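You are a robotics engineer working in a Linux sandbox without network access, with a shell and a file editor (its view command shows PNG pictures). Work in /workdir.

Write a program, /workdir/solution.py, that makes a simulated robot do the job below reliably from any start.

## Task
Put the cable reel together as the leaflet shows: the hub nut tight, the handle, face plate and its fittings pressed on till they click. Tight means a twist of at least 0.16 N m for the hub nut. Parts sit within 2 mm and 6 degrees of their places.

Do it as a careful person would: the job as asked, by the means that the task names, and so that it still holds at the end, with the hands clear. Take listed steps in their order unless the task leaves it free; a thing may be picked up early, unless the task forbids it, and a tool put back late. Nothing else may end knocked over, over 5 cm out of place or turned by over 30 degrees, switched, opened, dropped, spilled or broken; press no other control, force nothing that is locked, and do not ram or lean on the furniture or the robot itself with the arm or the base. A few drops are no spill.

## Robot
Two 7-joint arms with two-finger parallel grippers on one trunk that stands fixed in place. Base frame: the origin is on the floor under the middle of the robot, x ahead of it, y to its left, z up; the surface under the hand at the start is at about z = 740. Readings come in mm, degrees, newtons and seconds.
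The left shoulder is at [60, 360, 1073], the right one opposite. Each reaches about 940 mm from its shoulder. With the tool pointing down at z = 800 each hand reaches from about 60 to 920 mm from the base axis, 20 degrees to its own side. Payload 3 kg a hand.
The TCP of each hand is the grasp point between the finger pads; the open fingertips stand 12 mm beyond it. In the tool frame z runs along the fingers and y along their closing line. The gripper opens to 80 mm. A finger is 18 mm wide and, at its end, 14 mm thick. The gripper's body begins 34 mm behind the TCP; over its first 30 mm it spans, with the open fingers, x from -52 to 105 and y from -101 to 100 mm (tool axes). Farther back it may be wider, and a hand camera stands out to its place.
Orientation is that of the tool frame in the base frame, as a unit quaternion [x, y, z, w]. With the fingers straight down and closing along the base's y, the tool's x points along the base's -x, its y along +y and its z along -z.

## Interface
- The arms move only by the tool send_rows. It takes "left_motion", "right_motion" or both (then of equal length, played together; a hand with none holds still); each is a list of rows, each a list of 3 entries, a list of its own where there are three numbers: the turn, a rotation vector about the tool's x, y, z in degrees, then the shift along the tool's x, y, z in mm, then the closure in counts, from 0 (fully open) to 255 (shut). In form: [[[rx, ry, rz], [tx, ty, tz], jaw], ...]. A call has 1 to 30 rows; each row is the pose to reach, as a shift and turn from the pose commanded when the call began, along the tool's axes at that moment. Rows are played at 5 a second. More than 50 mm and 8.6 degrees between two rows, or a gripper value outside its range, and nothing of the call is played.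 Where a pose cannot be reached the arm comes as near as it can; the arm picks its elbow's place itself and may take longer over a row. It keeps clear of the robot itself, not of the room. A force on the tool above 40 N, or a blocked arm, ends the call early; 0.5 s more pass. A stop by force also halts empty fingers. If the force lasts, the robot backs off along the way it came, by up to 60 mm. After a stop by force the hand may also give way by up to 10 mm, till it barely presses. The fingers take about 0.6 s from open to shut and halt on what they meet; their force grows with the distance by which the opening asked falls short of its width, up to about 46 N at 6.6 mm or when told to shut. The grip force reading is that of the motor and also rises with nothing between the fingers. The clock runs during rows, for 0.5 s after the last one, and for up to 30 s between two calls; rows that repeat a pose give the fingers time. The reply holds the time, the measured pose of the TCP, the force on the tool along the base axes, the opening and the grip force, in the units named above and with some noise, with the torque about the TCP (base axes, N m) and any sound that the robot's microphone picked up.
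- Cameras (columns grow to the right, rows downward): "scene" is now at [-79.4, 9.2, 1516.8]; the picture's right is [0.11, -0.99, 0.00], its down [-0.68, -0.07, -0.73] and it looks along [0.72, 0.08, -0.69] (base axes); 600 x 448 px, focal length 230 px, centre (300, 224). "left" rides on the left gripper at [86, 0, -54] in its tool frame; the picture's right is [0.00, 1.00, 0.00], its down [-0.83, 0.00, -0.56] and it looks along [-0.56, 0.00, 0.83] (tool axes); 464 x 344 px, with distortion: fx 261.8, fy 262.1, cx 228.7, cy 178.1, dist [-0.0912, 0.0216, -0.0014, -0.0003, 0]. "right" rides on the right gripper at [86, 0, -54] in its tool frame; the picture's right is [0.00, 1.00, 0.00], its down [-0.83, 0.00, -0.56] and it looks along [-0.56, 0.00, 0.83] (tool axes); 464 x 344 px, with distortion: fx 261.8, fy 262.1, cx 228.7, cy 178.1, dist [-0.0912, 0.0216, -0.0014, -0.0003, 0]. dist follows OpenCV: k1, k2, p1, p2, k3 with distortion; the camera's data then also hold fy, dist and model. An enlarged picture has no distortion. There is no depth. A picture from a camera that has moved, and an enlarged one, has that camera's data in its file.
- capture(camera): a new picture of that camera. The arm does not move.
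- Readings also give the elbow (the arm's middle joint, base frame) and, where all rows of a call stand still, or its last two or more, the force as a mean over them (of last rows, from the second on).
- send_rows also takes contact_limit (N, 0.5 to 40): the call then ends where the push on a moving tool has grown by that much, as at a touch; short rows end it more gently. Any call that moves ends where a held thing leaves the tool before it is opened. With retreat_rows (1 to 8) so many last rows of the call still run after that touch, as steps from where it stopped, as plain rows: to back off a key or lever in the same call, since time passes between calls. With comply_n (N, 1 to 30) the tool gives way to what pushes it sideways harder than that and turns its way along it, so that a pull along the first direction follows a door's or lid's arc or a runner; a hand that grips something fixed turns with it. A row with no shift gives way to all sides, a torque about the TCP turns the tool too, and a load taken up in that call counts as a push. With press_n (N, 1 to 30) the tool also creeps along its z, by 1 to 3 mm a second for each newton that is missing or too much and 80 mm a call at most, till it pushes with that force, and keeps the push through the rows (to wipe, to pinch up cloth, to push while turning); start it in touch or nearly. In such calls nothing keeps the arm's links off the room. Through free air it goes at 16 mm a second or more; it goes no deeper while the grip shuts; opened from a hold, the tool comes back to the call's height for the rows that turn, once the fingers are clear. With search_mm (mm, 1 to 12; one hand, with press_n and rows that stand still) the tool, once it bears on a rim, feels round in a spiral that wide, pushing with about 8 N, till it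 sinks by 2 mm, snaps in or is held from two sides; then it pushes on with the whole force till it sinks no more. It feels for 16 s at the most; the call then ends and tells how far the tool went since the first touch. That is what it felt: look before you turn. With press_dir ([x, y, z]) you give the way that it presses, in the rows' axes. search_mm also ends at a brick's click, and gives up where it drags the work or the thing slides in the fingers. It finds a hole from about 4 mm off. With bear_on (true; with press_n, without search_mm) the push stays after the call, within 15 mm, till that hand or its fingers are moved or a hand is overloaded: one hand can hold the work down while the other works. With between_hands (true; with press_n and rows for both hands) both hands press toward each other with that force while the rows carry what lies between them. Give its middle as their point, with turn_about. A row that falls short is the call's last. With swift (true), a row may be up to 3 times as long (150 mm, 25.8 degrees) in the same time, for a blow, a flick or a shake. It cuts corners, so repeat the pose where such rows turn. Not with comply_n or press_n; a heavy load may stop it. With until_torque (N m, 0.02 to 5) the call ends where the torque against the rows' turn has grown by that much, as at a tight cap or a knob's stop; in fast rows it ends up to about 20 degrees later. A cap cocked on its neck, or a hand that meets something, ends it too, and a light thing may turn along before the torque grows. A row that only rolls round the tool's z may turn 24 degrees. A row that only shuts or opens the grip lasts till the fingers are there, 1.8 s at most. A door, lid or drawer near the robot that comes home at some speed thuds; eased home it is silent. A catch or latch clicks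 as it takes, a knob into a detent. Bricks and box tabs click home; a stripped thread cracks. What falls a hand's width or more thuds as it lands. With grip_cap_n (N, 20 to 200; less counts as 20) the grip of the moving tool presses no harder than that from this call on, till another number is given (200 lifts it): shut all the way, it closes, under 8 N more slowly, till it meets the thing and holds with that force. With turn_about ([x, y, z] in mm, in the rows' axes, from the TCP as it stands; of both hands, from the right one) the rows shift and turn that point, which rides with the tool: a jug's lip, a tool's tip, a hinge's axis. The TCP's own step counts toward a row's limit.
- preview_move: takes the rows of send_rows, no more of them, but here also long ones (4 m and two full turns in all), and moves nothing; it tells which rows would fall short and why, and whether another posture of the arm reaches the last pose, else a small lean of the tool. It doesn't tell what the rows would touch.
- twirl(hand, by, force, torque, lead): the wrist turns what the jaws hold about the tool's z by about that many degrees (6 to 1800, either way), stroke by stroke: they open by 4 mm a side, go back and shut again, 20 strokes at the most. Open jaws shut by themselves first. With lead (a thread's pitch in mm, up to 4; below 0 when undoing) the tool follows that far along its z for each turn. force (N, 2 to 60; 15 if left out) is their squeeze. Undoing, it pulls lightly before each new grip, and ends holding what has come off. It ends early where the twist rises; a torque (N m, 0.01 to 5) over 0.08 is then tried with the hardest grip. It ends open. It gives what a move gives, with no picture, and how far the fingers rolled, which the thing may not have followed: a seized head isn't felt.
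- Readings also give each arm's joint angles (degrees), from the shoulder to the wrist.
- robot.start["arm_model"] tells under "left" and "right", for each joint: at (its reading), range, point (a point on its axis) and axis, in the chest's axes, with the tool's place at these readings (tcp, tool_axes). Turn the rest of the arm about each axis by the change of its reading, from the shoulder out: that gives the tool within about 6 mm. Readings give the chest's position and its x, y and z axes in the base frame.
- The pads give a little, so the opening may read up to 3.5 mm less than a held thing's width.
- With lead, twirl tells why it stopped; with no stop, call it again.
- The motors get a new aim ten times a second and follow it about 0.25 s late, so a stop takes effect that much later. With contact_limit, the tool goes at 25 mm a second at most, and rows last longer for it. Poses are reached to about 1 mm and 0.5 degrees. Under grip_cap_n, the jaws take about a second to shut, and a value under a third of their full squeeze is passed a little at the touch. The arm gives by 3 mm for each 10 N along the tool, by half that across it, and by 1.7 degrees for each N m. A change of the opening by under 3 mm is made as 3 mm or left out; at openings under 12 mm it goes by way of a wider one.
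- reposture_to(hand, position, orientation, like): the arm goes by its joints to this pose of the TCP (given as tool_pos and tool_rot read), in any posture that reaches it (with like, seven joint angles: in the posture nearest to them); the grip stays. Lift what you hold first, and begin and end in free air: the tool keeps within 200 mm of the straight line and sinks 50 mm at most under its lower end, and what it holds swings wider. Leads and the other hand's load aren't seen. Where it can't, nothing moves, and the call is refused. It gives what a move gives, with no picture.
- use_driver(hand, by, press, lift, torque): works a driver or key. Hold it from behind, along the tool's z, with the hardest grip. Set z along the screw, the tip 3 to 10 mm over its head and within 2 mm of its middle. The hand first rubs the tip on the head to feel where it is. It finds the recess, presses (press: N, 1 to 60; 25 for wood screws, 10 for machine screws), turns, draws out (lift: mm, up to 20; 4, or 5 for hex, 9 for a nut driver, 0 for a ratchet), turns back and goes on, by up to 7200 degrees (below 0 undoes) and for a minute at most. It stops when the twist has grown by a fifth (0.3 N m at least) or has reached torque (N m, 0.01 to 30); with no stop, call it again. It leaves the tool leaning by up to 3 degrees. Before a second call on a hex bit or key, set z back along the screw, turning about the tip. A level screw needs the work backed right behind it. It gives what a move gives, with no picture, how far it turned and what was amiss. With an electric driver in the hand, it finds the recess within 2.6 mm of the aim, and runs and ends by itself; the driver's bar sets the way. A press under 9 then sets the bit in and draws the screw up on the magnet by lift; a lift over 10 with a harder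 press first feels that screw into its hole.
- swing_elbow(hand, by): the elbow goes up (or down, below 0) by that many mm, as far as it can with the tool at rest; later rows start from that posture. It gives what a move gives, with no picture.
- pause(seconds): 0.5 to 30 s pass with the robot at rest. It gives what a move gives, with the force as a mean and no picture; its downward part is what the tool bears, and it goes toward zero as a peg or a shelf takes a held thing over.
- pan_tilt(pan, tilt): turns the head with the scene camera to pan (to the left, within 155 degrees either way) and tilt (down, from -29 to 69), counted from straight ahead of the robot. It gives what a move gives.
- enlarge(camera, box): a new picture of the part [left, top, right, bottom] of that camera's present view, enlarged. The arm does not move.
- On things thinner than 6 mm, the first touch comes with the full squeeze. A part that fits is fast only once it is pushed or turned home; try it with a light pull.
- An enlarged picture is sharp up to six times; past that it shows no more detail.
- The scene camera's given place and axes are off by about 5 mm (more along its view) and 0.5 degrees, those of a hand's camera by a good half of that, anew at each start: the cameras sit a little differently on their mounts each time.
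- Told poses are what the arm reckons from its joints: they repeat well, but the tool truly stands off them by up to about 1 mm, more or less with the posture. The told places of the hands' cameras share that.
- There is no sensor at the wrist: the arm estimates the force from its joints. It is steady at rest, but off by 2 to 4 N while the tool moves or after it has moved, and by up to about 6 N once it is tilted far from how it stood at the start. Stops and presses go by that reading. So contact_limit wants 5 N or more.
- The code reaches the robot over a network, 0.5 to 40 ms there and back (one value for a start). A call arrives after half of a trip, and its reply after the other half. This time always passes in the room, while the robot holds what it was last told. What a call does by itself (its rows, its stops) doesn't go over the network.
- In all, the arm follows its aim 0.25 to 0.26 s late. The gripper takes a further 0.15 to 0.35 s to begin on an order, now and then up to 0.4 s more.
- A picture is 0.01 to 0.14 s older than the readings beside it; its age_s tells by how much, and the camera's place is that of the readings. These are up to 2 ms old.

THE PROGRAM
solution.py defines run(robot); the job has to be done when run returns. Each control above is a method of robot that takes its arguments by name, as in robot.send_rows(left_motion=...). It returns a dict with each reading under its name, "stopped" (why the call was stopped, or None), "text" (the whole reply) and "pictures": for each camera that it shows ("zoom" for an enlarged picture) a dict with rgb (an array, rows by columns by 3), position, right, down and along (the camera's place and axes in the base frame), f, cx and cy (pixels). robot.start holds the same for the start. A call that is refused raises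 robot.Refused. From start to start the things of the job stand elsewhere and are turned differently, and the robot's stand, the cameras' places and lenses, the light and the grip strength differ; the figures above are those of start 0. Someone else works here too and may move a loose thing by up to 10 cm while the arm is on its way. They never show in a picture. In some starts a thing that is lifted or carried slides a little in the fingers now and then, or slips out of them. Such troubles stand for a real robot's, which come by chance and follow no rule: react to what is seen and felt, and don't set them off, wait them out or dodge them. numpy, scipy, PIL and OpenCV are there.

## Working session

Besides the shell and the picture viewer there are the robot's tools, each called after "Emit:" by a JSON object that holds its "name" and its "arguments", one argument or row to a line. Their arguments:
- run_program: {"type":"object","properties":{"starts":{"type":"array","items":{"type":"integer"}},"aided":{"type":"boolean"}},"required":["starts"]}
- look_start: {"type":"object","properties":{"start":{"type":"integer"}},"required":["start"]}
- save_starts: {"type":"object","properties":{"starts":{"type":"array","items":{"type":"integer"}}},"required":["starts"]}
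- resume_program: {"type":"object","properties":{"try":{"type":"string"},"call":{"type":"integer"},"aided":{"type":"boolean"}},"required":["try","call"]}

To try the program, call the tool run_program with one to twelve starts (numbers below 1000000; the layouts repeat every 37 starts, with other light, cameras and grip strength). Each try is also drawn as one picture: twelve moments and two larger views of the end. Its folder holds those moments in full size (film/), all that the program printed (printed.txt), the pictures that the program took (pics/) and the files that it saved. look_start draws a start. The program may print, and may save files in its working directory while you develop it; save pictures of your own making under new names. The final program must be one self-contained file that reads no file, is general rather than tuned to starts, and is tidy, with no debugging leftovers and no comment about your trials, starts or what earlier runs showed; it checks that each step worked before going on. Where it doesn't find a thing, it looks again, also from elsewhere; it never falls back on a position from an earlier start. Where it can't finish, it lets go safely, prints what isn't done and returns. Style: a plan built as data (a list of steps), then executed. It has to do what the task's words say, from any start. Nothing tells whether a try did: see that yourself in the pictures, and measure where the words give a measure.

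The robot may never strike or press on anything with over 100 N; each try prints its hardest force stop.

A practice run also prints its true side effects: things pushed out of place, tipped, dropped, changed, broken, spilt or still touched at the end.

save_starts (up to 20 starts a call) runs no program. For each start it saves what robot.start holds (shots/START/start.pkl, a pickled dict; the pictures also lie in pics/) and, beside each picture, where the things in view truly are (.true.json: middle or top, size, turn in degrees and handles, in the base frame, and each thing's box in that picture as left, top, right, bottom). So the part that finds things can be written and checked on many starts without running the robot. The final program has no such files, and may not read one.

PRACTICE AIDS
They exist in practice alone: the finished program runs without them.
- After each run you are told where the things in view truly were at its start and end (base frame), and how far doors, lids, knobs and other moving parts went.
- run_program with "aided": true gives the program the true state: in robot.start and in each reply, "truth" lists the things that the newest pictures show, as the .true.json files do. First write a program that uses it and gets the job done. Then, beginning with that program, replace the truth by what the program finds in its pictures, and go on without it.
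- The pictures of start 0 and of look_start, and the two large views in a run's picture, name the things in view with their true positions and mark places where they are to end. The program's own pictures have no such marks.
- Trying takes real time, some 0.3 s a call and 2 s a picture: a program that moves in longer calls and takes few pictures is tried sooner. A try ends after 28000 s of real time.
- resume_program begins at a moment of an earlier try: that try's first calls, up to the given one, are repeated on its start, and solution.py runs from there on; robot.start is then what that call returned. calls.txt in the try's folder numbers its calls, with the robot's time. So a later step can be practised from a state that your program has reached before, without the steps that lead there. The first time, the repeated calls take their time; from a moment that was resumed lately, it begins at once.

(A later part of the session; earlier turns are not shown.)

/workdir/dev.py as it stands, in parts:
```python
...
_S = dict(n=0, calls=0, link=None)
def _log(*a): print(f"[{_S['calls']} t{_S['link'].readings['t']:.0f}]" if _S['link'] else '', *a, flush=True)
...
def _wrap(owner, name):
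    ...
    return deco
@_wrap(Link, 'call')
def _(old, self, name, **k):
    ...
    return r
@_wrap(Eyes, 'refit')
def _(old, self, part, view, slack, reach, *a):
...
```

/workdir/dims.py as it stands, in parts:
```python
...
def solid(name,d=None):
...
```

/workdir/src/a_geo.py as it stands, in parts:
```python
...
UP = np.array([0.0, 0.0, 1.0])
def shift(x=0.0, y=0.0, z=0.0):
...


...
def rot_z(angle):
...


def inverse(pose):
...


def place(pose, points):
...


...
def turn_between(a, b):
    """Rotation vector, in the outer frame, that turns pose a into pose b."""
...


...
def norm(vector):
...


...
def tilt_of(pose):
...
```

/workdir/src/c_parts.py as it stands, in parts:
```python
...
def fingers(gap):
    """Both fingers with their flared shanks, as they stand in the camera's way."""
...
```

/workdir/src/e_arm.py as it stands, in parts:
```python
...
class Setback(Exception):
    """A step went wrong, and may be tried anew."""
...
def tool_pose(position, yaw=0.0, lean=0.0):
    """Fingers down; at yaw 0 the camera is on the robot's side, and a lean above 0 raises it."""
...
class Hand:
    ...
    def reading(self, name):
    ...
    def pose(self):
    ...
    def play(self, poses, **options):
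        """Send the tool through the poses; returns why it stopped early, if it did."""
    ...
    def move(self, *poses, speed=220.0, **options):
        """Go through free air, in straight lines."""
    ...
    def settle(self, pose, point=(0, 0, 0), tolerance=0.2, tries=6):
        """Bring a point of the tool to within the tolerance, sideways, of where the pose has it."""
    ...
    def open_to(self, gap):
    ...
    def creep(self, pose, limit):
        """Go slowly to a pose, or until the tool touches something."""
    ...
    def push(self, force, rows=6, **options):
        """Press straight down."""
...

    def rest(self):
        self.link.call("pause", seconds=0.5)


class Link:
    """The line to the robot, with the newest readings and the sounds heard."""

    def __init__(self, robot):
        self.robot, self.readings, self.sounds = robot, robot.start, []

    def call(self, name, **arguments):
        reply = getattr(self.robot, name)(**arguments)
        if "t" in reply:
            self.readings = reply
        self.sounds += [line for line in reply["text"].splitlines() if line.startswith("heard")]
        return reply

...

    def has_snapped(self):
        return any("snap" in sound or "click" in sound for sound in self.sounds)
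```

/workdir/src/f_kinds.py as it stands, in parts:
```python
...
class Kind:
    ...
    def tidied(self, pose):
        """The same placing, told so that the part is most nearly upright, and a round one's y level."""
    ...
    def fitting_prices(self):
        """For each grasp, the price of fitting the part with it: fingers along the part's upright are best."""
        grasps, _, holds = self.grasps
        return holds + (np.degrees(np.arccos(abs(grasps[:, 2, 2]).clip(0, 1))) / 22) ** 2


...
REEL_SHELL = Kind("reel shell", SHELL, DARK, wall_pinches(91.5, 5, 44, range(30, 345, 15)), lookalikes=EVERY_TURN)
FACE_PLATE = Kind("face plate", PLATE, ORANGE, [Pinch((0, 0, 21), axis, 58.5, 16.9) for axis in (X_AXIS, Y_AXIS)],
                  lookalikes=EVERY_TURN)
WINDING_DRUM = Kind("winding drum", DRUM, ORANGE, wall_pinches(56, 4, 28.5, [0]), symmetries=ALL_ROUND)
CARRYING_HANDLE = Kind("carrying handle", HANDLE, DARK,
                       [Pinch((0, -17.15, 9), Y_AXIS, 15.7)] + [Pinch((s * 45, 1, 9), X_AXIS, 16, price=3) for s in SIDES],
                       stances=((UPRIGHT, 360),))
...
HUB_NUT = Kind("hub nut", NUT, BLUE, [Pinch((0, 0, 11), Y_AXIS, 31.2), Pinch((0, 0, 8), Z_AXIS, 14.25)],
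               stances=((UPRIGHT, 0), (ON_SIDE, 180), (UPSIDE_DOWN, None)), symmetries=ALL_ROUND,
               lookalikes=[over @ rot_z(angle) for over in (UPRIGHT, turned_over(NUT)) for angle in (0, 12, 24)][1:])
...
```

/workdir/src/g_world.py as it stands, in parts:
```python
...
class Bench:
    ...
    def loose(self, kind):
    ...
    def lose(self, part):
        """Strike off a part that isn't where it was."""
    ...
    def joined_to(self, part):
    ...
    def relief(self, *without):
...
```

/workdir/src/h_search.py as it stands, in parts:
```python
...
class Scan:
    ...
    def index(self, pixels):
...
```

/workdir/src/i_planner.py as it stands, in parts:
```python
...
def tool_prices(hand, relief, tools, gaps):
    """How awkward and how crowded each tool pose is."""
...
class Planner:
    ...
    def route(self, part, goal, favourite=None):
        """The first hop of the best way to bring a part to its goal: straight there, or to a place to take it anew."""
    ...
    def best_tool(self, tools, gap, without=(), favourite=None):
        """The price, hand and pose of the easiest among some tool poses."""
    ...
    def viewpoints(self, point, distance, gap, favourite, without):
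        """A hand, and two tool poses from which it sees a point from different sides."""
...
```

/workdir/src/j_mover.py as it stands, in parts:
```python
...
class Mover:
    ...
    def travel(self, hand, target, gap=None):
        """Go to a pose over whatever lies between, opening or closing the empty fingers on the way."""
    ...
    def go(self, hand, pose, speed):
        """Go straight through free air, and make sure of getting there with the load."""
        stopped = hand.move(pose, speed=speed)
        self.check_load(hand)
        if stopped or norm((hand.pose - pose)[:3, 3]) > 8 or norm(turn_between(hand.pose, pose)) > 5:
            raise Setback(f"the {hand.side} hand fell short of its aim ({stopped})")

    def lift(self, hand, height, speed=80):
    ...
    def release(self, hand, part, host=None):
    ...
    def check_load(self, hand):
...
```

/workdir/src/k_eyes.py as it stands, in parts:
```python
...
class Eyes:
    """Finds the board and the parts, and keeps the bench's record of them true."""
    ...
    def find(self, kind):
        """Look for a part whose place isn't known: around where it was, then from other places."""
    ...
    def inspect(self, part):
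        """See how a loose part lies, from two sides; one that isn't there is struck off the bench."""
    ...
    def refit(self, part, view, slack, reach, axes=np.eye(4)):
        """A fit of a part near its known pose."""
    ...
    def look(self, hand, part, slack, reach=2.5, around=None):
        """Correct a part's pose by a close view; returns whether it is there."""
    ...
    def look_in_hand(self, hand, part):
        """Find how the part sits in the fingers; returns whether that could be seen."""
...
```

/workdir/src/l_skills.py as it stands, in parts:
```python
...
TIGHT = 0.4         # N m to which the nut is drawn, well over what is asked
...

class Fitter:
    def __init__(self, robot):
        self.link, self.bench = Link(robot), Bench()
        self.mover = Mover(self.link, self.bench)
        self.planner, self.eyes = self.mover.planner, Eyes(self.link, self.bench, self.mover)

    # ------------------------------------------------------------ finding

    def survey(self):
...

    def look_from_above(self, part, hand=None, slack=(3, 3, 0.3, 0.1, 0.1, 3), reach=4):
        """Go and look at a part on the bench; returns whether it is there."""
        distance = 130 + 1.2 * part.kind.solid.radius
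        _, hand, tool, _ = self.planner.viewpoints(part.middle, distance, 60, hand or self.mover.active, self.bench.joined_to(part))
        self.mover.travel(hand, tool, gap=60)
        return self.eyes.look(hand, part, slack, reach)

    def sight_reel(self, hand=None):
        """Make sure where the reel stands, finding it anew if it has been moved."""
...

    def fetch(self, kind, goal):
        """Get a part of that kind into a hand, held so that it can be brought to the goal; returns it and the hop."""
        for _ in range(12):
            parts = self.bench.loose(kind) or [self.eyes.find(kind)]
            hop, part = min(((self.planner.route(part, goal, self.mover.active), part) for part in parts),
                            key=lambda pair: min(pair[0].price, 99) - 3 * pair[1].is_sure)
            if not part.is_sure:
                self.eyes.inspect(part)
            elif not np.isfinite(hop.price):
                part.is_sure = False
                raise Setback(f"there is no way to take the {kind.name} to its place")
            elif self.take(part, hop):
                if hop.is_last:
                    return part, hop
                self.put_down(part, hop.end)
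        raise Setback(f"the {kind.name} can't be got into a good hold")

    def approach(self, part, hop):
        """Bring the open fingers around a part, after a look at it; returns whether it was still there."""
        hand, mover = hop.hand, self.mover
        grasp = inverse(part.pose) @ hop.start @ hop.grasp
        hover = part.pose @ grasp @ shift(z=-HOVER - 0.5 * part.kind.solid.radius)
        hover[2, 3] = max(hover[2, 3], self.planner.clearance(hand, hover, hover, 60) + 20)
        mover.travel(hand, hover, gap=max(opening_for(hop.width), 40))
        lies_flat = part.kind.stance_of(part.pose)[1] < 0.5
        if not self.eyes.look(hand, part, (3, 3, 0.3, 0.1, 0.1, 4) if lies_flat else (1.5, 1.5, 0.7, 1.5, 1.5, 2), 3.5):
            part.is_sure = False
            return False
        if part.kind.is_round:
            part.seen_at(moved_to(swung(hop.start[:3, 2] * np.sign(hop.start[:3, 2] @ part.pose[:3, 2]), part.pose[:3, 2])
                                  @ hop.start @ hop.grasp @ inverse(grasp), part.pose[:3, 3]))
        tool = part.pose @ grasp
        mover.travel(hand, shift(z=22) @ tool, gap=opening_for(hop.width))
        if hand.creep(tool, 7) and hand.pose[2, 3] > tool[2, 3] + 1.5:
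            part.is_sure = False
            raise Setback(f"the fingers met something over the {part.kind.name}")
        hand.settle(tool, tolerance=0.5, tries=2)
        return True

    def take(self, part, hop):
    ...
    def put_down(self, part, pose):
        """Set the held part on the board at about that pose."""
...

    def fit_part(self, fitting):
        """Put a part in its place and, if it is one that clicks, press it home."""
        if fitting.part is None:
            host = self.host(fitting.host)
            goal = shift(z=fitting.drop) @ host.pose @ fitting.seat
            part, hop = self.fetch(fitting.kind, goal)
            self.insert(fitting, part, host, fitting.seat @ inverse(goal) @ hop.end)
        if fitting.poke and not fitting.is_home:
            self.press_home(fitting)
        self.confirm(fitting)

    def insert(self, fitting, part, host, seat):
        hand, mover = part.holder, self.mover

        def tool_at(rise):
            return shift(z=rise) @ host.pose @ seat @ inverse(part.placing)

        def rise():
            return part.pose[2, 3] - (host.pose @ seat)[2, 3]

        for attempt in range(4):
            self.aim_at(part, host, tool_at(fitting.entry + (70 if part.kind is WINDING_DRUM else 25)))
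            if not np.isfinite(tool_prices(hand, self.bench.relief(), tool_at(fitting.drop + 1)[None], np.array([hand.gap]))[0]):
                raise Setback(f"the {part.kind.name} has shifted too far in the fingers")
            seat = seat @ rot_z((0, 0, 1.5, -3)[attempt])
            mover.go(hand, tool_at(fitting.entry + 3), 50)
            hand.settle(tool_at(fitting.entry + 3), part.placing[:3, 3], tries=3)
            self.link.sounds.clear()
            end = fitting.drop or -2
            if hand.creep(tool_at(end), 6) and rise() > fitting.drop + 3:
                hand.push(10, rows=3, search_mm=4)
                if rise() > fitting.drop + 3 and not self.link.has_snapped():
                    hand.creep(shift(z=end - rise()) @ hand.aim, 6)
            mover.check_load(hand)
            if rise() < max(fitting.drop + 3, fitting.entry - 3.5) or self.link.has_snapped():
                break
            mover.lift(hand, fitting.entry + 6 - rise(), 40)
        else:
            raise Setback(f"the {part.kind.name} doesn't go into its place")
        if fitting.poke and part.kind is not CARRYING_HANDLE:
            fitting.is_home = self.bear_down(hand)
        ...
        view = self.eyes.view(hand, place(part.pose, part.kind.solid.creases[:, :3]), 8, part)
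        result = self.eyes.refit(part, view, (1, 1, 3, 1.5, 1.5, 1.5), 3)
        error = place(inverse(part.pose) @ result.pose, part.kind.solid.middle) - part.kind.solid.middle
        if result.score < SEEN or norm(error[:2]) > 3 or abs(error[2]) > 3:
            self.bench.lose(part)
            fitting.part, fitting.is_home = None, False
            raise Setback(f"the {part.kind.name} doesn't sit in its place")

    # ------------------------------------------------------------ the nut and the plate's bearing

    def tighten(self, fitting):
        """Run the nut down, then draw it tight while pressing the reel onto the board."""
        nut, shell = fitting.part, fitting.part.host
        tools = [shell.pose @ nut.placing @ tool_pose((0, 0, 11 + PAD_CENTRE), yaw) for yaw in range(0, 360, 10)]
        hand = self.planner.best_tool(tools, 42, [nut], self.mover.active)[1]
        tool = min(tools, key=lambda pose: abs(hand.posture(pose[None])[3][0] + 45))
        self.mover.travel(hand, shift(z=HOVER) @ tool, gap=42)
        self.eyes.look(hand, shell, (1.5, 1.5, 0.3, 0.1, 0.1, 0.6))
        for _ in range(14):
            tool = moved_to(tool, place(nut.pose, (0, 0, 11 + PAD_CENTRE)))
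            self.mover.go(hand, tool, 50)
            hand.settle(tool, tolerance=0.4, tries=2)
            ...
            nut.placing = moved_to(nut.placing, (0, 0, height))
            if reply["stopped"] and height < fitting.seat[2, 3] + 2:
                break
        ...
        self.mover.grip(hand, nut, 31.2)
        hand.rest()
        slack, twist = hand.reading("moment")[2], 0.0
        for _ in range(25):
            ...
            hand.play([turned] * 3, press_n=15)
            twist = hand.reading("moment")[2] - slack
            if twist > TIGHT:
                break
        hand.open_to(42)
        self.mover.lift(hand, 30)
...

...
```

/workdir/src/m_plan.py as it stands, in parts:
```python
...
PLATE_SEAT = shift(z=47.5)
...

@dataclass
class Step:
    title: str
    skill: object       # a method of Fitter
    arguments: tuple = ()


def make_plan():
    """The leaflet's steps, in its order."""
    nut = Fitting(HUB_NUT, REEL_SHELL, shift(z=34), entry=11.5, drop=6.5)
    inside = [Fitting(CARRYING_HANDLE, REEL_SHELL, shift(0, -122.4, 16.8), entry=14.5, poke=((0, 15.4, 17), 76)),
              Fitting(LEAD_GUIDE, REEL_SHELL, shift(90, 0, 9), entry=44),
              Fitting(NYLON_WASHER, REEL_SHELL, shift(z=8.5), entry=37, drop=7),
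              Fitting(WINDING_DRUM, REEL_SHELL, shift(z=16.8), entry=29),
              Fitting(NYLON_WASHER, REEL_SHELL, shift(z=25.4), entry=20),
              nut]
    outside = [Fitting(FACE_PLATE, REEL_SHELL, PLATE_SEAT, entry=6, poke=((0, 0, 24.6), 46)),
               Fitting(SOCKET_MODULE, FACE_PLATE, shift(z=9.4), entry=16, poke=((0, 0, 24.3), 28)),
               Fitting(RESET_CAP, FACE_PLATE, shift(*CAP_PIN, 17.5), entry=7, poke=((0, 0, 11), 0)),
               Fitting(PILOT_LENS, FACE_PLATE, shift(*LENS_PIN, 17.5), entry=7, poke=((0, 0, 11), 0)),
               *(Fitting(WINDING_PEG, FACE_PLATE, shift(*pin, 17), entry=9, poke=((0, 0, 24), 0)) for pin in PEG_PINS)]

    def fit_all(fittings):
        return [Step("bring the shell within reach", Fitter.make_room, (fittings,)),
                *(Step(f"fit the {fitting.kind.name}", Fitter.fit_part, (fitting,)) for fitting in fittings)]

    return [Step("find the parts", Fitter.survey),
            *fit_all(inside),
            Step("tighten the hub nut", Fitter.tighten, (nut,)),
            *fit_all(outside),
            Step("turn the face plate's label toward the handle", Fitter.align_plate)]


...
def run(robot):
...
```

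```bash
cd /workdir
python - <<'EOF'
import re
def sub(f,a,b,n=1):
    s=open('src/'+f).read(); assert s.count(a)>=1,(f,a); assert n==0 or s.count(a)==n,(f,a,s.count(a)); open('src/'+f,'w').write(s.replace(a,b))
sub('e_arm.py','''    def rest(self):''','''    def ease(self):
        """End a push, which leaves the commanded pose far under the tool."""
        self.push(4, comply_n=1.5)
        self.aim = shift(z=-2.5) @ self.pose

    def rest(self):''')
sub('e_arm.py','''    """The line to the robot, with the newest readings and the sounds heard."""''','''    """The line to the robot, with the newest readings and a count of the clips that hold."""''')
sub('e_arm.py','self.robot, self.readings, self.sounds = robot, robot.start, []','self.robot, self.readings, self.clicks = robot, robot.start, 0')
sub('e_arm.py','''        self.sounds += [line for line in reply["text"].splitlines() if line.startswith("heard")]
''','''        heard = " ".join(line for line in reply["text"].splitlines() if line.startswith("heard"))
        self.clicks += heard.count("snap") + heard.count("click") - heard.count("pop")
''')
sub('e_arm.py','''

    def has_snapped(self):
        return any("snap" in sound or "click" in sound for sound in self.sounds)
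''','\n')
sub('f_kinds.py','''        """For each grasp, the price of fitting the part with it: fingers along the part's upright are best."""
        grasps, _, holds = self.grasps
        return holds + (np.degrees(np.arccos(abs(grasps[:, 2, 2]).clip(0, 1))) / 22) ** 2
''','''        """For each grasp, the price of fitting the part with it: fingers and camera should look along its upright."""
        grasps, _, holds = self.grasps
        fingers_off, sight_off = (np.degrees(np.arccos(abs(poses[:, 2, 2]).clip(0, 1))) for poses in (grasps, grasps @ CAMERA_MOUNT))
        return holds + (fingers_off / 15) ** 2 + (np.maximum(sight_off - 45, 0) / 6) ** 2
''')
sub('j_mover.py','''        stopped = hand.move(pose, speed=speed)
        self.check_load(hand)
        if stopped or norm((hand.pose - pose)[:3, 3]) > 8 or norm(turn_between(hand.pose, pose)) > 5:
            raise Setback(f"the {hand.side} hand fell short of its aim ({stopped})")
''','''        for _ in range(2):
            stopped = hand.move(pose, speed=speed)
            self.check_load(hand)
            if stopped:
                raise Setback(f"the {hand.side} hand was stopped: {stopped}")
            if norm((hand.pose - pose)[:3, 3]) < 4 and norm(turn_between(hand.pose, pose)) < 3:
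                return
        raise Setback(f"the {hand.side} hand falls short of its aim")
''')
s=open('src/l_skills.py').read()
a=s.index('@dataclass\nclass Fitting'); b=s.index('class Fitter')
s=s[:a]+'''@dataclass
class Clip:
    """How a part is pressed on till it clicks."""
    point: tuple                # of the part, for the fingertips to press on
    gap: float                  # between the fingertips
    in_hand: bool = True        # whether it is first pressed as it is held


@dataclass(eq=False)
class Fitting:
    """A part's place on the reel, and how it gets there."""
    kind: Kind
    host: Kind
    seat: np.ndarray            # in the host's frame
    entry: float                # height over the seat at which it first meets the host
    drop: float = 0.0           # height over the seat at which it is let go
    snug: float = 3.0           # height over that under which it may stick, though it has found its way
    clip: Clip = None
    part: Part = None

    @property
    def in_shell(self):
        return self.seat if self.host is REEL_SHELL else PLATE_SEAT @ self.seat

    def holds(self, pose):
        """Whether a part at that pose in the host's frame is in this place."""
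        middle = self.kind.solid.middle
        x, y, z = place(pose, middle) - place(self.seat, middle)
        return np.hypot(x, y) < 2.5 and -2.5 < z < self.drop + self.snug and tilt_of(self.kind.tidied(pose)) < 7


'''+s[b:]
s=s.replace('''        self.planner, self.eyes = self.mover.planner, Eyes(self.link, self.bench, self.mover)
''','''        self.planner, self.eyes = self.mover.planner, Eyes(self.link, self.bench, self.mover)
        self.clipped = []       # the fittings so far that click
''')
a=s.index('    def fetch(self'); b=s.index('    def approach(self')
s=s[:a]+'''    def fetch(self, fitting):
        """Get the part for a fitting into a hand, well held; returns it with its seat, turned to suit that hand."""
        kind, host = fitting.kind, self.host(fitting.host)
        for _ in range(14):
            parts = self.bench.loose(kind) or [self.eyes.find(kind)]
            for part in parts:
                if fitting.holds(inverse(host.pose) @ part.pose):
                    return part, fitting.seat
            goal = shift(z=fitting.drop) @ host.pose @ fitting.seat
            hop, part = min(((self.planner.route(part, goal, self.mover.active), part) for part in parts),
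                            key=lambda pair: min(pair[0].price, 99) - 3 * pair[1].is_sure)
            if not part.is_sure:
                self.eyes.inspect(part)
            elif not np.isfinite(hop.price):
                part.is_sure = False
                raise Setback(f"there is no way to take the {kind.name} to its place")
            elif self.take(part, hop):
                if hop.is_last:
                    return part, fitting.seat @ inverse(goal) @ hop.end
                self.put_down(part, hop.end)
        raise Setback(f"the {kind.name} can't be got into a good hold")

'''+s[b:]
a=s.index('    def fit_part(self'); b=s.index('    # ------------------------------------------------------------ the nut and')
s=s[:a]+'''    def fit_part(self, fitting):
        """Put a part in its place and, if it is one that clicks, press it home."""
        if fitting.clip and fitting not in self.clipped:
            self.clipped.append(fitting)
        if fitting.part is None:
            part, seat = self.fetch(fitting)
            if part.holder:
                self.insert(fitting, part, seat)
            part.host, part.placing, fitting.part = self.bench.the(fitting.host), seat, part
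            if part.kind is HUB_NUT:
                part.placing = shift(z=fitting.drop + 1) @ seat
        self.confirm(fitting)
        self.press_home()

    def insert(self, fitting, part, seat):
        """Lower the held part into its place, feeling for the way if it stops short, and let it go."""
        hand, mover, host = part.holder, self.mover, self.bench.the(fitting.host)

        def tool_at(height):
            return shift(z=height) @ host.pose @ seat @ inverse(part.placing)

        def rise():
            return part.pose[2, 3] - (host.pose @ seat)[2, 3]

        def is_in():
            return rise() < fitting.drop + fitting.snug or (fitting.clip and self.all_clicked())

        for twist in (0, 0, 1.5, -3):
            self.aim_at(part, host, tool_at(fitting.entry + (70 if part.kind is WINDING_DRUM else 25)))
            if not np.isfinite(tool_prices(hand, self.bench.relief(), tool_at(fitting.drop + 1)[None], np.array([hand.gap]))[0]):
                raise Setback(f"the {part.kind.name} has shifted too far in the fingers")
            seat = seat @ rot_z(twist)
            mover.go(hand, tool_at(fitting.entry + 3), 50)
            hand.settle(tool_at(fitting.entry + 3), part.placing[:3, 3], tries=3)
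            end = fitting.drop or -2
            if hand.creep(tool_at(end), 6) and not is_in():
                hand.push(10, rows=3, search_mm=3)
                hand.ease()
                if not is_in():
                    hand.creep(shift(z=end - rise()) @ hand.aim, 6)
            mover.check_load(hand)
            if is_in() or rise() < fitting.entry - 10:
                break
            mover.lift(hand, fitting.entry + 6 - rise(), 40)
        else:
            raise Setback(f"the {part.kind.name} doesn't go into its place")
        if fitting.clip and fitting.clip.in_hand:
            self.bear_down(hand)
            hand.ease()
        mover.release(hand, part, host)
        mover.lift(hand, 30)

    def aim_at(self, part, host, tool):
        """From over the seat, see where the host is and how the part sits in the fingers."""
        hand = part.holder
        self.mover.travel(hand, tool)
        if not self.eyes.look_in_hand(hand, part):
            self.mover.check_load(hand)
            raise Setback(f"the {part.kind.name} can't be made out in the fingers")
        if part.kind is not FACE_PLATE and not self.eyes.look(hand, host, (1.5, 1.5, 0.3, 0.1, 0.1, 0.6)):
            raise Setback("the reel isn't where it was")

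    def all_clicked(self):
        return self.link.clicks >= len(self.clipped)

    def bear_down(self, hand):
        """Press down, harder and harder, until there is a click."""
        for force in (18, 30):
            if not self.all_clicked():
                hand.push(force, comply_n=1.5)

    def press_home(self):
        """Press on the clipped parts, the newest first, as long as a click is missing."""
        for fitting in reversed(self.clipped):
            if not self.all_clicked():
                self.poke(fitting)
        if not self.all_clicked():
            raise Setback(f"the {self.clipped[-1].kind.name} doesn't click")

    def poke(self, fitting):
        """Press on a placed part with the fingertips."""
        part, clip = fitting.part, fitting.clip
        yaws = range(0, 360, 15) if clip.gap == 0 else (90, 270) if part.kind is CARRYING_HANDLE else range(0, 360, 90)
        tools = [part.pose @ tool_pose(np.add(clip.point, 3 * UP), yaw, lean) @ shift(z=-FINGERTIP) for yaw in yaws for lean in (0, -8, 8)]
        price, hand, tool = self.planner.best_tool(tools, clip.gap, [part], self.mover.active)
        if not np.isfinite(price):
            raise Setback(f"the {part.kind.name} is out of reach for pressing")
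        self.mover.travel(hand, shift(z=fitting.snug + 6) @ tool, gap=clip.gap)
        hand.creep(shift(z=-8) @ tool, 6)
        for depth in (8, 14, 22):
            self.bear_down(hand)
            if not self.all_clicked():
                hand.play([shift(z=-depth) @ hand.aim] * 3)
        hand.ease()
        self.mover.go(hand, shift(z=30) @ tool, 60)

    def confirm(self, fitting):
        """See that a part sits in its place: from where the hand is, else from afresh."""
        part, hand = fitting.part, self.mover.active
        self.mover.travel(hand, shift(z=25 + 0.6 * part.kind.solid.radius) @ hand.aim, gap=max(hand.gap, 40))
        for attempt in range(3):
            if attempt:
                self.sight_reel()
                hand = self.go_to_see(part, attempt - 1)
            view = self.eyes.view(hand, place(part.pose, part.kind.solid.creases[:, :3]), 8, part)
            result = self.eyes.refit(part, view, (0.7, 0.7, 3, 1.5, 1.5, 1.5), fitting.snug)
            if result.score > SEEN and fitting.holds(inverse(part.host.pose) @ result.pose):
                return
        self.bench.lose(part)
        fitting.part = None
        raise Setback(f"the {part.kind.name} doesn't sit in its place")

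'''+s[b:]
s=s.replace('''    def look_from_above(self, part, hand=None, slack=(3, 3, 0.3, 0.1, 0.1, 3), reach=4):
        """Go and look at a part on the bench; returns whether it is there."""
        distance = 130 + 1.2 * part.kind.solid.radius
        _, hand, tool, _ = self.planner.viewpoints(part.middle, distance, 60, hand or self.mover.active, self.bench.joined_to(part))
        self.mover.travel(hand, tool, gap=60)
        return self.eyes.look(hand, part, slack, reach)
''','''    def go_to_see(self, part, side=0, hand=None):
        """Bring a camera to one of two good views of a part; returns its hand."""
        distance, top = 130 + 1.2 * part.kind.solid.radius, place(part.pose, (*part.kind.solid.middle[:2], part.kind.solid.high[2]))
        _, hand, *tools = self.planner.viewpoints(top, distance, 60, hand or self.mover.active, [part])
        self.mover.travel(hand, tools[side], gap=60)
        return hand

    def look_from_above(self, part, hand=None, slack=(3, 3, 0.3, 0.1, 0.1, 3), reach=4):
        """Go and look at a part on the bench; returns whether it is there."""
        return self.eyes.look(self.go_to_see(part, hand=hand), part, slack, reach)
''')
s=s.replace('''        nut, shell = fitting.part, fitting.part.host
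''','''        if fitting.part is None:
            self.fit_part(fitting)
        nut, shell = fitting.part, fitting.part.host
''')
s=s.replace('''            twist = hand.reading("moment")[2] - slack
            if twist > TIGHT:
                break
        hand.open_to(42)''','''            twist = hand.twist() - slack
            if twist > TIGHT:
                break
        hand.push(4)
        hand.open_to(42)''')
s=s.replace('''        hand.rest()
        slack, twist = hand.reading("moment")[2], 0.0''','''        slack, twist = hand.twist(), 0.0''')
open('src/l_skills.py','w').write(s)
sub('e_arm.py','''        self.link.call("pause", seconds=0.5)
''','''        self.link.call("pause", seconds=0.5)

    def twist(self):
        """The torque on the tool about the upright, as a mean of some readings."""
        readings = []
        for _ in range(4):
            self.rest()
            readings.append(self.reading("moment")[2])
        return np.mean(readings)
''')
s=open('src/m_plan.py').read()
s=s.replace('poke=((0, 15.4, 17), 76)','clip=Clip((0, 15.4, 17), 76, in_hand=False)').replace('poke=((0, 0, 24.6), 46)','clip=Clip((0, 0, 24.6), 46)').replace('poke=((0, 0, 24.3), 28)','clip=Clip((0, 0, 24.3), 28, in_hand=False)').replace('poke=((0, 0, 11), 0)','clip=Clip((0, 0, 11), 0)').replace('poke=((0, 0, 24), 0)','snug=7.3, clip=Clip((0, 0, 24), 0)')
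s=s.replace('''            Step("turn the face plate's label toward the handle", Fitter.align_plate)]''','''            Step("turn the face plate's label toward the handle", Fitter.align_plate),
            Step("make sure that all clips hold", Fitter.press_home)]''')
open('src/m_plan.py','w').write(s)
s=open('dev.py').read()
a=s.index("@_wrap(Link, 'call')"); b=s.index("@_wrap(Eyes, 'refit')")
s=s[:a]+'''_calls = None
@_wrap(Link, 'call')
def _(old, self, name, **k):
    global _calls
    _S['link'] = self; r = old(self, name, **k); _S['calls'] += 1
    _calls = _calls or open('calls.log', 'w')
    side = k.get('hand') or ('left' if 'left_motion' in k else 'right' if 'right_motion' in k else _S.get('side', 'left')); _S['side'] = side
    opts = {a: b for a, b in k.items() if a in ('press_n', 'search_mm', 'contact_limit', 'by')}
    heard = [l for l in r['text'].splitlines() if l.startswith('heard')]
    stop = (r.get('stopped') or '').replace('the force on the tool changed by as much as was asked', 'TOUCH').split('; the commanded')[0]
    if 't' in r:
        line = ' '.join(map(str, (name, side[0], opts or '', stop[:170], heard or '', np.array(r[f'{side}_tool_pos']), 'F', np.array(r[f'{side}_force']), 'Mz', r[f'{side}_moment'][2], 'gap', r[f'{side}_finger_gap'])))
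        print(_S['calls'], r['t'], line, 'elbow', np.array(r[f'{side}_elbow']), 'q', np.round(r[f'{side}_joint angles']).astype(int), len(k.get(f'{side}_motion', [])), file=_calls, flush=True)
        if stop or heard or k.get('press_n', 0) > 5 or name == 'twirl': _log('   ', line)
    return r
'''+s[b:]
open('dev.py','w').write(s)
EOF
python build.py dev.py
```

```text
2174 lines
```

Emit:
{"name": "run_program", "arguments": {
  "starts": [0,1,2,3]
}}

```text
start 0: the program ran to its end; ended at 1172 s after 640 calls; force stops 0; side effects: none; picture: runs/022_start0/film.png
truly, at the start (base frame, mm): reel shell middle [800.0, 208.0, 775.0], turned 109.0 degrees; lead guide middle [632.0, 385.0, 770.0], turned -90.0 degrees; nylon washer middle [621.0, 336.0, 753.0], turned -23.0 degrees; nylon washer middle [595.0, 251.0, 753.0], turned 37.0 degrees; winding drum middle [813.0, 456.0, 768.0], turned 0.0 degrees; carrying handle middle [637.0, 551.0, 758.0], turned -105.0 degrees; hub nut middle [594.0, 126.0, 756.0], turned -147.0 degrees; face plate middle [809.0, -79.0, 762.0], turned -90.0 degrees; socket module middle [629.0, 61.0, 761.0], turned 0.0 degrees; reset cap middle [671.0, -54.0, 754.0], turned 51.0 degrees; pilot lens middle [765.0, -207.0, 754.0], turned -88.0 degrees; winding peg middle [555.0, -120.0, 752.0], turned -163.0 degrees; winding peg middle [656.0, -118.0, 756.0], turned -39.0 degrees; winding peg middle [603.0, -227.0, 756.0], turned 155.0 degrees; grey work board middle [748.0, 170.0, 744.0], turned -90.0 degrees; lifeboat middle [725.0, -380.0, 746.0], turned -90.0 degrees
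truly, at the end (base frame, mm): reel shell middle [631.0, 226.0, 775.0], turned 178.0 degrees; lead guide middle [541.0, 219.0, 779.0], turned 178.0 degrees; nylon washer middle [631.0, 216.0, 762.0], turned -16.0 degrees; nylon washer middle [631.0, 217.0, 779.0], turned 46.0 degrees; winding drum middle [631.0, 216.0, 785.0], turned -39.0 degrees; carrying handle middle [635.0, 340.0, 775.0], turned 178.0 degrees; hub nut middle [631.0, 217.0, 791.0], turned -46.0 degrees; face plate middle [631.0, 216.0, 810.0], turned 178.0 degrees; socket module middle [631.0, 216.0, 818.0], turned 178.0 degrees; reset cap middle [680.0, 193.0, 820.0], turned 61.0 degrees; winding peg middle [695.0, 251.0, 827.0], turned 105.0 degrees; radar mast middle [725.0, -520.0, 758.0], turned -90.0 degrees; lifeboat middle [725.0, -450.0, 746.0], turned -90.0 degrees
4 -0.5  0. ] v072
[551 t1029] STEP fit the winding peg cpu 73
[558 t1040]   search winding peg 0.81 [ 555.7 -119.1  752. ] tilt 180 head 149 yaw -175 ['v073', 'v074']
[558 t1040]  take winding peg left price 55.4 last False width 14.0 lean 50 30 [ 555.7 -119.1  752. ] [714.1 440.1 760.4]
[561 t1047]   see winding peg  0.77/230 [ 0.3  0.6 -0. ] [0.1 0.  0. ] v075
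[565 t1053]   grip 13.0 [ 1.8 -0.1  0.2]
[572 t1065]   see winding peg held 0.37/163 [-0.2  1.   0.2] [-0.6 -0.7  1.7] v076
[573 t1068]   release winding peg [719.7 430.7 758.8] [1.4 0.5 2.6]
[575 t1071]  take winding peg left price 51.0 last False width 14.0 lean 0 0 [719.7 430.7 756.5] [697.9 469.8 757. ]
[578 t1075]   see winding peg  0.75/223 [ 0.7  2.  -0.5] [-0.  -0.  -1.7] v077
[581 t1080]   grip 12.6 [ 2.2 -0.4  1.5]
[585 t1085]   see winding peg held 0.74/174 [ 0.1 -0.  -0. ] [0.  0.3 0.1] v078
[586 t1087]   release winding peg [709.9 470.2 756.5] [1.8 0.8 1.5]
[588 t1090]  take winding peg left price 10.9 last False width 14.0 lean 20 60 [709.9 470.2 756.5] [689.2 541.8 751.5]
[592 t1099]   see winding peg  0.79/184 [-1.1 -0.4 -0.3] [-0.   0.  -0.2] v079
[595 t1104]   grip 12.6 [ 1.8 -0.8 -1. ]
[603 t1120]   see winding peg held 0.86/107 [-0.   0.1 -0. ] [ 0.1 -0.3 -0.1] v080
[604 t1122]   release winding peg [689.8 540.  762.8] [ 2.6 -0.4  4.1]
[606 t1125]  take winding peg left price 0.1 last True width 14.0 lean 0 0 [689.8 540.  761.5] [569.  256.3 814.6]
[610 t1132]   see winding peg  0.73/184 [-0.8  2.1 -0. ] [-0.  -0.   4.8] v081
[614 t1138]   grip 12.8 [ 1.7 -0.2  1.7]
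[619 t1145]   see winding peg held 0.65/105 [ 0.3 -0.   0.2] [ 0.3  0.3 -0. ] v082
[621 t1146]   see face plate  0.76/485 [ 0.3  0.3 -0.3] [0.  0.1 0.1] v083
[626 t1152]     send_rows l {'contact_limit': 6} stopped in row 5 (left hand): TOUCH  [568.9 257.2 838.3] F [ 3.2 -0.8 -1.3] Mz -0.16 gap 12.8
[627 t1154]     send_rows l {'press_n': 18}  ['heard: snap'] [568.9 256.6 832.7] F [ 1.9  0.1 16.8] Mz -0.16 gap 12.8
[628 t1156]   release winding peg [ 63.9 -36.9  15.8] [ 3.7 -0.9  3.7]
[633 t1162]   see winding peg  0.78/184 [ 0.3 -0.8 -0.2] [ 0.   0.1 -0. ] v084
[633 t1162] STEP turn the face plate's label toward the handle cpu 79
[636 t1166]   see face plate  0.89/598 [ 0.  -1.1  0.2] [ 0.2 -0.   0.2] v085
[639 t1168]   see carrying handle  0.62/520 [-0.5  0.6 -0.5] [ 0.1 -0.7  0.9] v086
[639 t1168] STEP make sure that all clips hold cpu 80
[639 t1168] STEP take the hands away cpu 80
The cable reel is put together.

start 1: the program ran to its end; ended at 574 s after 370 calls; force stops 0; side effects: none; picture: runs/022_start1/film.png
truly, at the start (base frame, mm): reel shell middle [686.0, 153.0, 775.0], turned -164.0 degrees; lead guide middle [485.0, 285.0, 770.0], turned -90.0 degrees; nylon washer middle [426.0, 228.0, 753.0], turned 28.0 degrees; nylon washer middle [433.0, 89.0, 753.0], turned 39.0 degrees; winding drum middle [697.0, 397.0, 768.0], turned 3.0 degrees; carrying handle middle [444.0, 438.0, 758.0], turned -107.0 degrees; hub nut middle [413.0, -8.0, 753.0], turned -24.0 degrees; face plate middle [660.0, -180.0, 762.0], turned -90.0 degrees; socket module middle [489.0, -96.0, 761.0], turned 44.0 degrees; reset cap middle [541.0, -185.0, 754.0], turned -63.0 degrees; pilot lens middle [470.0, -246.0, 754.0], turned 167.0 degrees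; winding peg middle [411.0, -101.0, 747.0], turned 168.0 degrees; winding peg middle [592.0, -299.0, 756.0], turned 30.0 degrees; winding peg middle [487.0, -305.0, 756.0], turned 163.0 degrees; grey work board middle [600.0, 70.0, 744.0], turned -90.0 degrees; lifeboat middle [575.0, -480.0, 746.0], turned -90.0 degrees
truly, at the end (base frame, mm): reel shell middle [621.0, 135.0, 775.0], turned -161.0 degrees; lead guide middle [485.0, 285.0, 770.0], turned -90.0 degrees; nylon washer middle [426.0, 228.0, 753.0], turned 28.0 degrees; nylon washer middle [433.0, 89.0, 753.0], turned 39.0 degrees; winding drum middle [697.0, 397.0, 768.0], turned 3.0 degrees; carrying handle middle [600.0, 252.0, 770.0], turned -166.0 degrees; hub nut middle [413.0, -8.0, 753.0], turned -24.0 degrees; face plate middle [660.0, -180.0, 762.0], turned -90.0 degrees; socket module middle [489.0, -96.0, 761.0], turned 44.0 degrees; reset cap middle [541.0, -185.0, 754.0], turned -63.0 degrees; pilot lens middle [470.0, -246.0, 754.0], turned 167.0 degrees; winding peg middle [411.0, -101.0, 747.0], turned 168.0 degrees; winding peg middle [591.0, -297.0, 756.0], turned 116.0 degrees; winding peg middle [487.0, -303.0, 756.0], turned 106.0 degrees; lifeboat middle [575.0, -480.0, 746.0], turned -90.0 degrees; lifeboat middle [575.0, -550.0, 746.0], turned -90.0 degrees
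 -86.9 751.4] tilt 3 head 111 yaw -91 []
[272 t419]   search carrying handle 0.23 [384.4   6.8 749.1] tilt 10 head 179 yaw -90 []
fit the carrying handle: the carrying handle isn't to be seen
[275 t430]   see reel shell  0.66/1354 [-0.2  0.  -0.2] [0. 0. 1.] v056
[283 t433]   search carrying handle 0.49 [610.6 258.  758. ] tilt 0 head 85 yaw -167 []
[291 t449]   search carrying handle 0.28 [600.1 258.  758.2] tilt 6 head -73 yaw -165 ['v058', 'v059']
[300 t458]   search carrying handle 0.40 [620.7 260.1 758. ] tilt 0 head 80 yaw -167 []
[300 t458]   search carrying handle 0.46 [590.9 255.  774.1] tilt 0 head 105 yaw -167 []
[306 t473]   search carrying handle 0.23 [599.8 242.6 776.2] tilt 7 head -92 yaw -175 ['v062', 'v063']
[314 t479]   search carrying handle 0.39 [621.5 260.1 758.1] tilt 0 head 54 yaw -167 []
[314 t479]   search carrying handle 0.40 [621.5 260.1 758.1] tilt 0 head 53 yaw -167 []
[324 t496]   search carrying handle 0.28 [384.8  69.1 748.3] tilt 5 head 171 yaw -90 []
[324 t496]   search carrying handle 0.22 [382.9   1.2 748.4] tilt 2 head -169 yaw -92 []
[333 t510]   search carrying handle 0.30 [ 387.1 -292.9  757.8] tilt 7 head 170 yaw -0 []
[333 t510]   search carrying handle 0.30 [ 387.1 -292.9  757.8] tilt 7 head 170 yaw -0 []
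[342 t524]   search carrying handle 0.21 [599.6 268.2 758. ] tilt 0 head -91 yaw -165 []
[342 t524]   search carrying handle 0.22 [581.2 240.1 785.9] tilt 0 head 5 yaw -163 []
[351 t538]   search carrying handle 0.21 [ 411.3 -169.   757.9] tilt 4 head 121 yaw 62 []
[351 t538]   search carrying handle 0.21 [ 411.3 -169.   757.9] tilt 4 head 121 yaw 62 []
[360 t552]   search carrying handle 0.22 [596.4 264.5 757.9] tilt 0 head 14 yaw -151 []
[360 t552]   search carrying handle 0.22 [596.4 264.5 757.9] tilt 0 head 14 yaw -151 []
[369 t565]   search carrying handle 0.20 [ 383.3 -113.4  750.6] tilt 2 head 155 yaw -90 []
[369 t565]   search carrying handle 0.20 [ 383.3 -124.8  750.8] tilt 2 head -146 yaw -90 []
fit the carrying handle: the carrying handle isn't to be seen
[369 t565] STEP take the hands away cpu 252
Not done: fit the carrying handle; fit the lead guide; fit the nylon washer; fit the winding drum; fit the nylon washer; fit the hub nut; tighten the hub nut; bring the shell within reach; fit the face plate; fit the socket module; fit the reset cap; fit the pilot lens; fit the winding peg; fit the winding peg; fit the winding peg; turn the face plate's label toward the handle; make sure that all clips hold

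start 2: the program ran to its end; ended at 1381 s after 809 calls; force stops 0; side effects: none; picture: runs/022_start2/film.png
truly, at the start (base frame, mm): reel shell middle [800.0, 120.0, 775.0], turned -90.0 degrees; lead guide middle [609.0, 254.0, 770.0], turned 21.0 degrees; nylon washer middle [567.0, 417.0, 752.0], turned 177.0 degrees; nylon washer middle [615.0, 200.0, 753.0], turned -90.0 degrees; winding drum middle [884.0, 397.0, 768.0], turned 107.0 degrees; carrying handle middle [625.0, 498.0, 758.0], turned -5.0 degrees; hub nut middle [614.0, 22.0, 756.0], turned -111.0 degrees; face plate middle [836.0, -99.0, 762.0], turned 87.0 degrees; socket module middle [592.0, 128.0, 761.0], turned -62.0 degrees; reset cap middle [686.0, -72.0, 754.0], turned -141.0 degrees; pilot lens middle [661.0, -262.0, 754.0], turned 42.0 degrees; winding peg middle [616.0, -68.0, 756.0], turned -71.0 degrees; winding peg middle [692.0, -146.0, 756.0], turned 1.0 degrees; winding peg middle [591.0, -230.0, 756.0], turned 6.0 degrees; grey work board middle [750.0, 120.0, 744.0], turned -90.0 degrees; lifeboat middle [725.0, -430.0, 746.0], turned -90.0 degrees
truly, at the end (base frame, mm): reel shell middle [648.0, 282.0, 775.0], turned 120.0 degrees; lead guide middle [595.0, 355.0, 779.0], turned -60.0 degrees; nylon washer middle [640.0, 278.0, 779.0], turned 115.0 degrees; nylon washer middle [640.0, 278.0, 762.0], turned 108.0 degrees; winding drum middle [640.0, 278.0, 785.0], turned -95.0 degrees; carrying handle middle [746.0, 339.0, 775.0], turned 120.0 degrees; hub nut middle [640.0, 278.0, 791.0], turned 127.0 degrees; face plate middle [640.0, 278.0, 810.0], turned 116.0 degrees; socket module middle [640.0, 278.0, 818.0], turned 116.0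 degrees; reset cap middle [642.0, 224.0, 820.0], turned 170.0 degrees; winding peg middle [700.0, 238.0, 827.0], turned -5.0 degrees; winding peg middle [693.0, -144.0, 756.0], turned 64.0 degrees; lifeboat middle [725.0, -500.0, 746.0], turned -90.0 degrees; lifeboat middle [725.0, -430.0, 746.0], turned -90.0 degrees
price 9.4 last False width 14.0 lean 23 60 [711.8 373.  787.6] [671.8 462.3 750.1]
[723 t1244]   see winding peg  0.20/172 [-0.3 -1.3  0.2] [ 0.3 -0.3 -0.9] v108
[729 t1254]   search winding peg 0.42 [712.1 372.9 787.4] tilt 93 head -149 yaw 135 ['v109', 'v110']
[729 t1254]  take winding peg left price 52.8 last False width 14.0 lean 7 10 [712.2 372.9 787.3] [631.7  16.4 757. ]
[732 t1260]   see winding peg  0.26/167 [ 1.1 -1.1  0.1] [ 0.7 -1.2  0.8] v111
[738 t1269]   search winding peg 0.43 [712.2 372.9 787.4] tilt 93 head -148 yaw 142 ['v112', 'v113']
[738 t1269]  take winding peg left price 52.8 last False width 14.0 lean 7 10 [712.2 372.9 787.4] [631.7  16.4 757. ]
[741 t1275]   see winding peg  0.32/169 [ 1.6 -0.8  0.1] [ 1.9 -3.1 -0.7] v114
fit the winding peg: the fingers shut at 0.0 mm on the winding peg, not at 14.0 mm
[752 t1290]   see face plate  0.79/514 [ 0.1 -0.4 -0.1] [ 0.  -0.   0.1] v115
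[759 t1299]   search winding peg 0.40 [712.1 372.9 787.2] tilt 86 head 31 yaw 76 ['v116', 'v117']
[759 t1299]  take winding peg left price 10.1 last False width 14.0 lean 26 60 [712.2 372.9 787.1] [671.8 462.3 750.1]
[762 t1306]   see winding peg  0.19/169 [-0.4 -0.9  0.4] [ 0.3 -0.5 -0.7] v118
[768 t1316]   search winding peg 0.41 [712.2 373.  787.2] tilt 93 head -149 yaw 146 ['v119', 'v120']
[768 t1316]  take winding peg left price 52.8 last False width 14.0 lean 8 10 [712.1 373.  787.3] [631.7  16.4 757. ]
[771 t1321]   see winding peg  0.31/171 [ 1.6 -1.1  0.2] [ 1.6 -2.7  0.1] v121
fit the winding peg: the fingers shut at 0.0 mm on the winding peg, not at 14.0 mm
[782 t1336]   see face plate  0.80/536 [-0.   0.3  0. ] [ 0.  -0.   0.1] v122
[789 t1345]   search winding peg 0.41 [712.1 373.  787.9] tilt 86 head 31 yaw 87 ['v123', 'v124']
[789 t1345]  take winding peg left price 9.5 last False width 14.0 lean 26 60 [712.1 373.  787.9] [671.8 462.3 750.1]
[792 t1352]   see winding peg  0.15/176 [1.1 0.  0.7] [ 0.2 -0.4  2. ] v125
[798 t1362]   search winding peg 0.42 [712.  373.2 788. ] tilt 92 head -149 yaw 132 ['v126', 'v127']
[798 t1362]  take winding peg left price 52.7 last False width 14.0 lean 8 10 [712.  373.2 788. ] [631.7  16.4 757. ]
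[801 t1367]   see winding peg  0.31/170 [ 1.3 -1.1  0. ] [ 1.7 -2.9 -1.1] v128
fit the winding peg: the fingers shut at 0.0 mm on the winding peg, not at 14.0 mm
[807 t1376] STEP take the hands away cpu 104
Not done: fit the winding peg; turn the face plate's label toward the handle; make sure that all clips hold

start 3: the program ran to its end; ended at 1104 s after 566 calls; force stops 0; side effects: none; picture: runs/022_start3/film.png
truly, at the start (base frame, mm): reel shell middle [664.0, 79.0, 775.0], turned -73.0 degrees; lead guide middle [485.0, 285.0, 770.0], turned -90.0 degrees; nylon washer middle [445.0, 216.0, 753.0], turned -5.0 degrees; nylon washer middle [417.0, 109.0, 752.0], turned 95.0 degrees; winding drum middle [679.0, 371.0, 768.0], turned 18.0 degrees; carrying handle middle [512.0, 458.0, 758.0], turned 101.0 degrees; hub nut middle [461.0, 38.0, 756.0], turned 95.0 degrees; face plate middle [660.0, -180.0, 762.0], turned -90.0 degrees; socket module middle [445.0, -32.0, 761.0], turned -63.0 degrees; reset cap middle [510.0, -77.0, 754.0], turned 147.0 degrees; pilot lens middle [577.0, -317.0, 754.0], turned 80.0 degrees; winding peg middle [438.0, -175.0, 756.0], turned 164.0 degrees; winding peg middle [516.0, -284.0, 756.0], turned 165.0 degrees; winding peg middle [460.0, -284.0, 761.0], turned -90.0 degrees; lifeboat middle [575.0, -480.0, 746.0], turned -90.0 degrees; grey work board middle [600.0, 70.0, 744.0], turned -90.0 degrees
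truly, at the end (base frame, mm): reel shell middle [667.0, 80.0, 775.0], turned -70.0 degrees; lead guide middle [707.0, -2.0, 779.0], turned 110.0 degrees; winding drum middle [675.0, 83.0, 785.0], turned -8.0 degrees; carrying handle middle [560.0, 41.0, 775.0], turned -70.0 degrees; face plate middle [675.0, 83.0, 810.0], turned -71.0 degrees; socket module middle [675.0, 83.0, 818.0], turned -71.0 degrees; winding peg middle [620.0, 131.0, 827.0], turned 79.0 degrees; lifeboat middle [575.0, -480.0, 746.0], turned -90.0 degrees; lifeboat middle [575.0, -550.0, 746.0], turned -90.0 degrees; radar mast middle [575.0, -620.0, 758.0], turned -90.0 degrees; cabin block middle [675.0, -485.0, 747.0], turned -90.0 degrees
rip 13.1 [0.5 0.8 0.6]
[495 t1000]   see winding peg held 0.64/107 [ 0.3 -0.2 -0.7] [ 1.  -0.2 -0. ] v068
[497 t1001]   see face plate  0.71/516 [ 0.6 -0.8 -0.2] [-0.1  0.   1.4] v069
[500 t1005]     send_rows l {'contact_limit': 6} stopped in row 5 (left hand): TOUCH  [620.3 130.5 839.7] F [-0.9  0.9  1.9] Mz 0.14 gap 12.8
[501 t1007]     send_rows l {'press_n': 18}   [620.5 131.1 837.7] F [-2.7  0.6 16.9] Mz 0.1 gap 12.8
[502 t1009]     send_rows l {'press_n': 30}  ['heard: snap'] [620.5 131.2 832.7] F [-5.4  1.9 30.8] Mz 0.16 gap 12.8
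[503 t1011]   release winding peg [-64.2 -37.8  16.3] [1.5 0.7 4.2]
[508 t1016]   see winding peg  0.68/184 [-0.7 -0.7  0.3] [ 0.7  0.3 -0. ] v070
[508 t1016] STEP fit the winding peg cpu 66
[515 t1027]   search winding peg 0.71 [ 438.4 -172.9  755.5] tilt 90 head 169 yaw 79 ['v071', 'v072']
[515 t1027]  take winding peg left price 11.6 last False width 14.0 lean 50 30 [ 438.4 -172.9  755.5] [ 491.4 -138.   751.5]
[518 t1034]   see winding peg  0.81/169 [ 0.3 -0.2 -0.4] [-0.  -0.1 -0.4] v073
[521 t1039]   grip 12.6 [-0.7  0.1  1.1]
[527 t1049]   see winding peg held 0.95/78 [0.1 0.5 0.2] [-0.1  0.   0. ] v074
[528 t1051]   release winding peg [ 491.  -139.5  763. ] [ 0.5 -0.9  1.4]
[530 t1054]  take winding peg left price 0.0 last True width 14.0 lean 0 0 [ 491.  -139.6  761.5] [660.9  10.4 813.8]
[533 t1059]   see winding peg  0.82/184 [ 0.1  2.2 -0.2] [-0.  -0.   4.5] v075
[539 t1067]   grip 12.9 [-0.3  1.4  1.9]
[544 t1074]   see winding peg held 0.76/107 [ 0.4 -0.2 -0.5] [-0.2  0.5 -0. ] v076
[546 t1075]   see face plate  0.80/371 [0.  0.6 0.2] [0.  0.1 0.7] v077
[551 t1081]     send_rows l {'contact_limit': 6} stopped in row 5 (left hand): TOUCH  [661.8  10.9 839.8] F [-0.3  1.4  1.8] Mz 0.19 gap 12.9
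[552 t1083]     send_rows l {'press_n': 18}   [661.6  10.5 836.9] F [-2.   1.1 17. ] Mz 0.21 gap 12.9
[553 t1084]     send_rows l {'press_n': 30}  ['heard: snap'] [661.9   9.8 832.8] F [-0.1  0.1 29.7] Mz 0.11 gap 12.9
[554 t1086]   release winding peg [ 63.8 -37.9  15.6] [-0.9  0.5  3.5]
[559 t1092]   see winding peg  0.71/155 [-0.1  0.4 -0.8] [-0.3 -1.   0. ] v078
[559 t1092] STEP turn the face plate's label toward the handle cpu 69
[562 t1095]   see face plate  0.80/657 [-0.7  0.1 -0.1] [ 0.1 -0.   0. ] v079
[565 t1099]   see carrying handle  0.62/413 [ 1.6 -2.9 -0.9] [-0.3 -0.2  0.9] v080
[565 t1099] STEP make sure that all clips hold cpu 70
[565 t1099] STEP take the hands away cpu 70
The cable reel is put together.
```

```bash
cd /workdir; cat > sm.sh <<'EOF'
#!/bin/bash
# summary of runs: sm.sh 022
for d in /workdir/runs/$1_start*; do echo "== $(basename $d) $(tail -1 $d/calls.txt)"; grep -v '^\[' $d/printed.txt | cut -c1-220 | head -${2:-14}; done
EOF
chmod +x sm.sh; ./sm.sh 022
```

```text
== 022_start0 640 1172.1 s send_rows
The cable reel is put together.
== 022_start1 370 573.8 s send_rows
fit the carrying handle: the carrying handle doesn't sit in its place
fit the carrying handle: the carrying handle isn't to be seen
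fit the carrying handle: the carrying handle isn't to be seen
fit the carrying handle: the carrying handle isn't to be seen
Not done: fit the carrying handle; fit the lead guide; fit the nylon washer; fit the winding drum; fit the nylon washer; fit the hub nut; tighten the hub nut; bring the shell within reach; fit the face plate; fit the soc
== 022_start2 809 1381.4 s send_rows
fit the winding peg: the fingers shut at 0.0 mm on the winding peg, not at 14.0 mm
fit the winding peg: the fingers shut at 0.0 mm on the winding peg, not at 14.0 mm
fit the winding peg: the fingers shut at 0.0 mm on the winding peg, not at 14.0 mm
fit the winding peg: the fingers shut at 0.0 mm on the winding peg, not at 14.0 mm
Not done: fit the winding peg; turn the face plate's label toward the handle; make sure that all clips hold
== 022_start3 566 1103.9 s send_rows
fit the reset cap: the fingers shut at 0.0 mm on the reset cap, not at 16.0 mm
The cable reel is put together.
```

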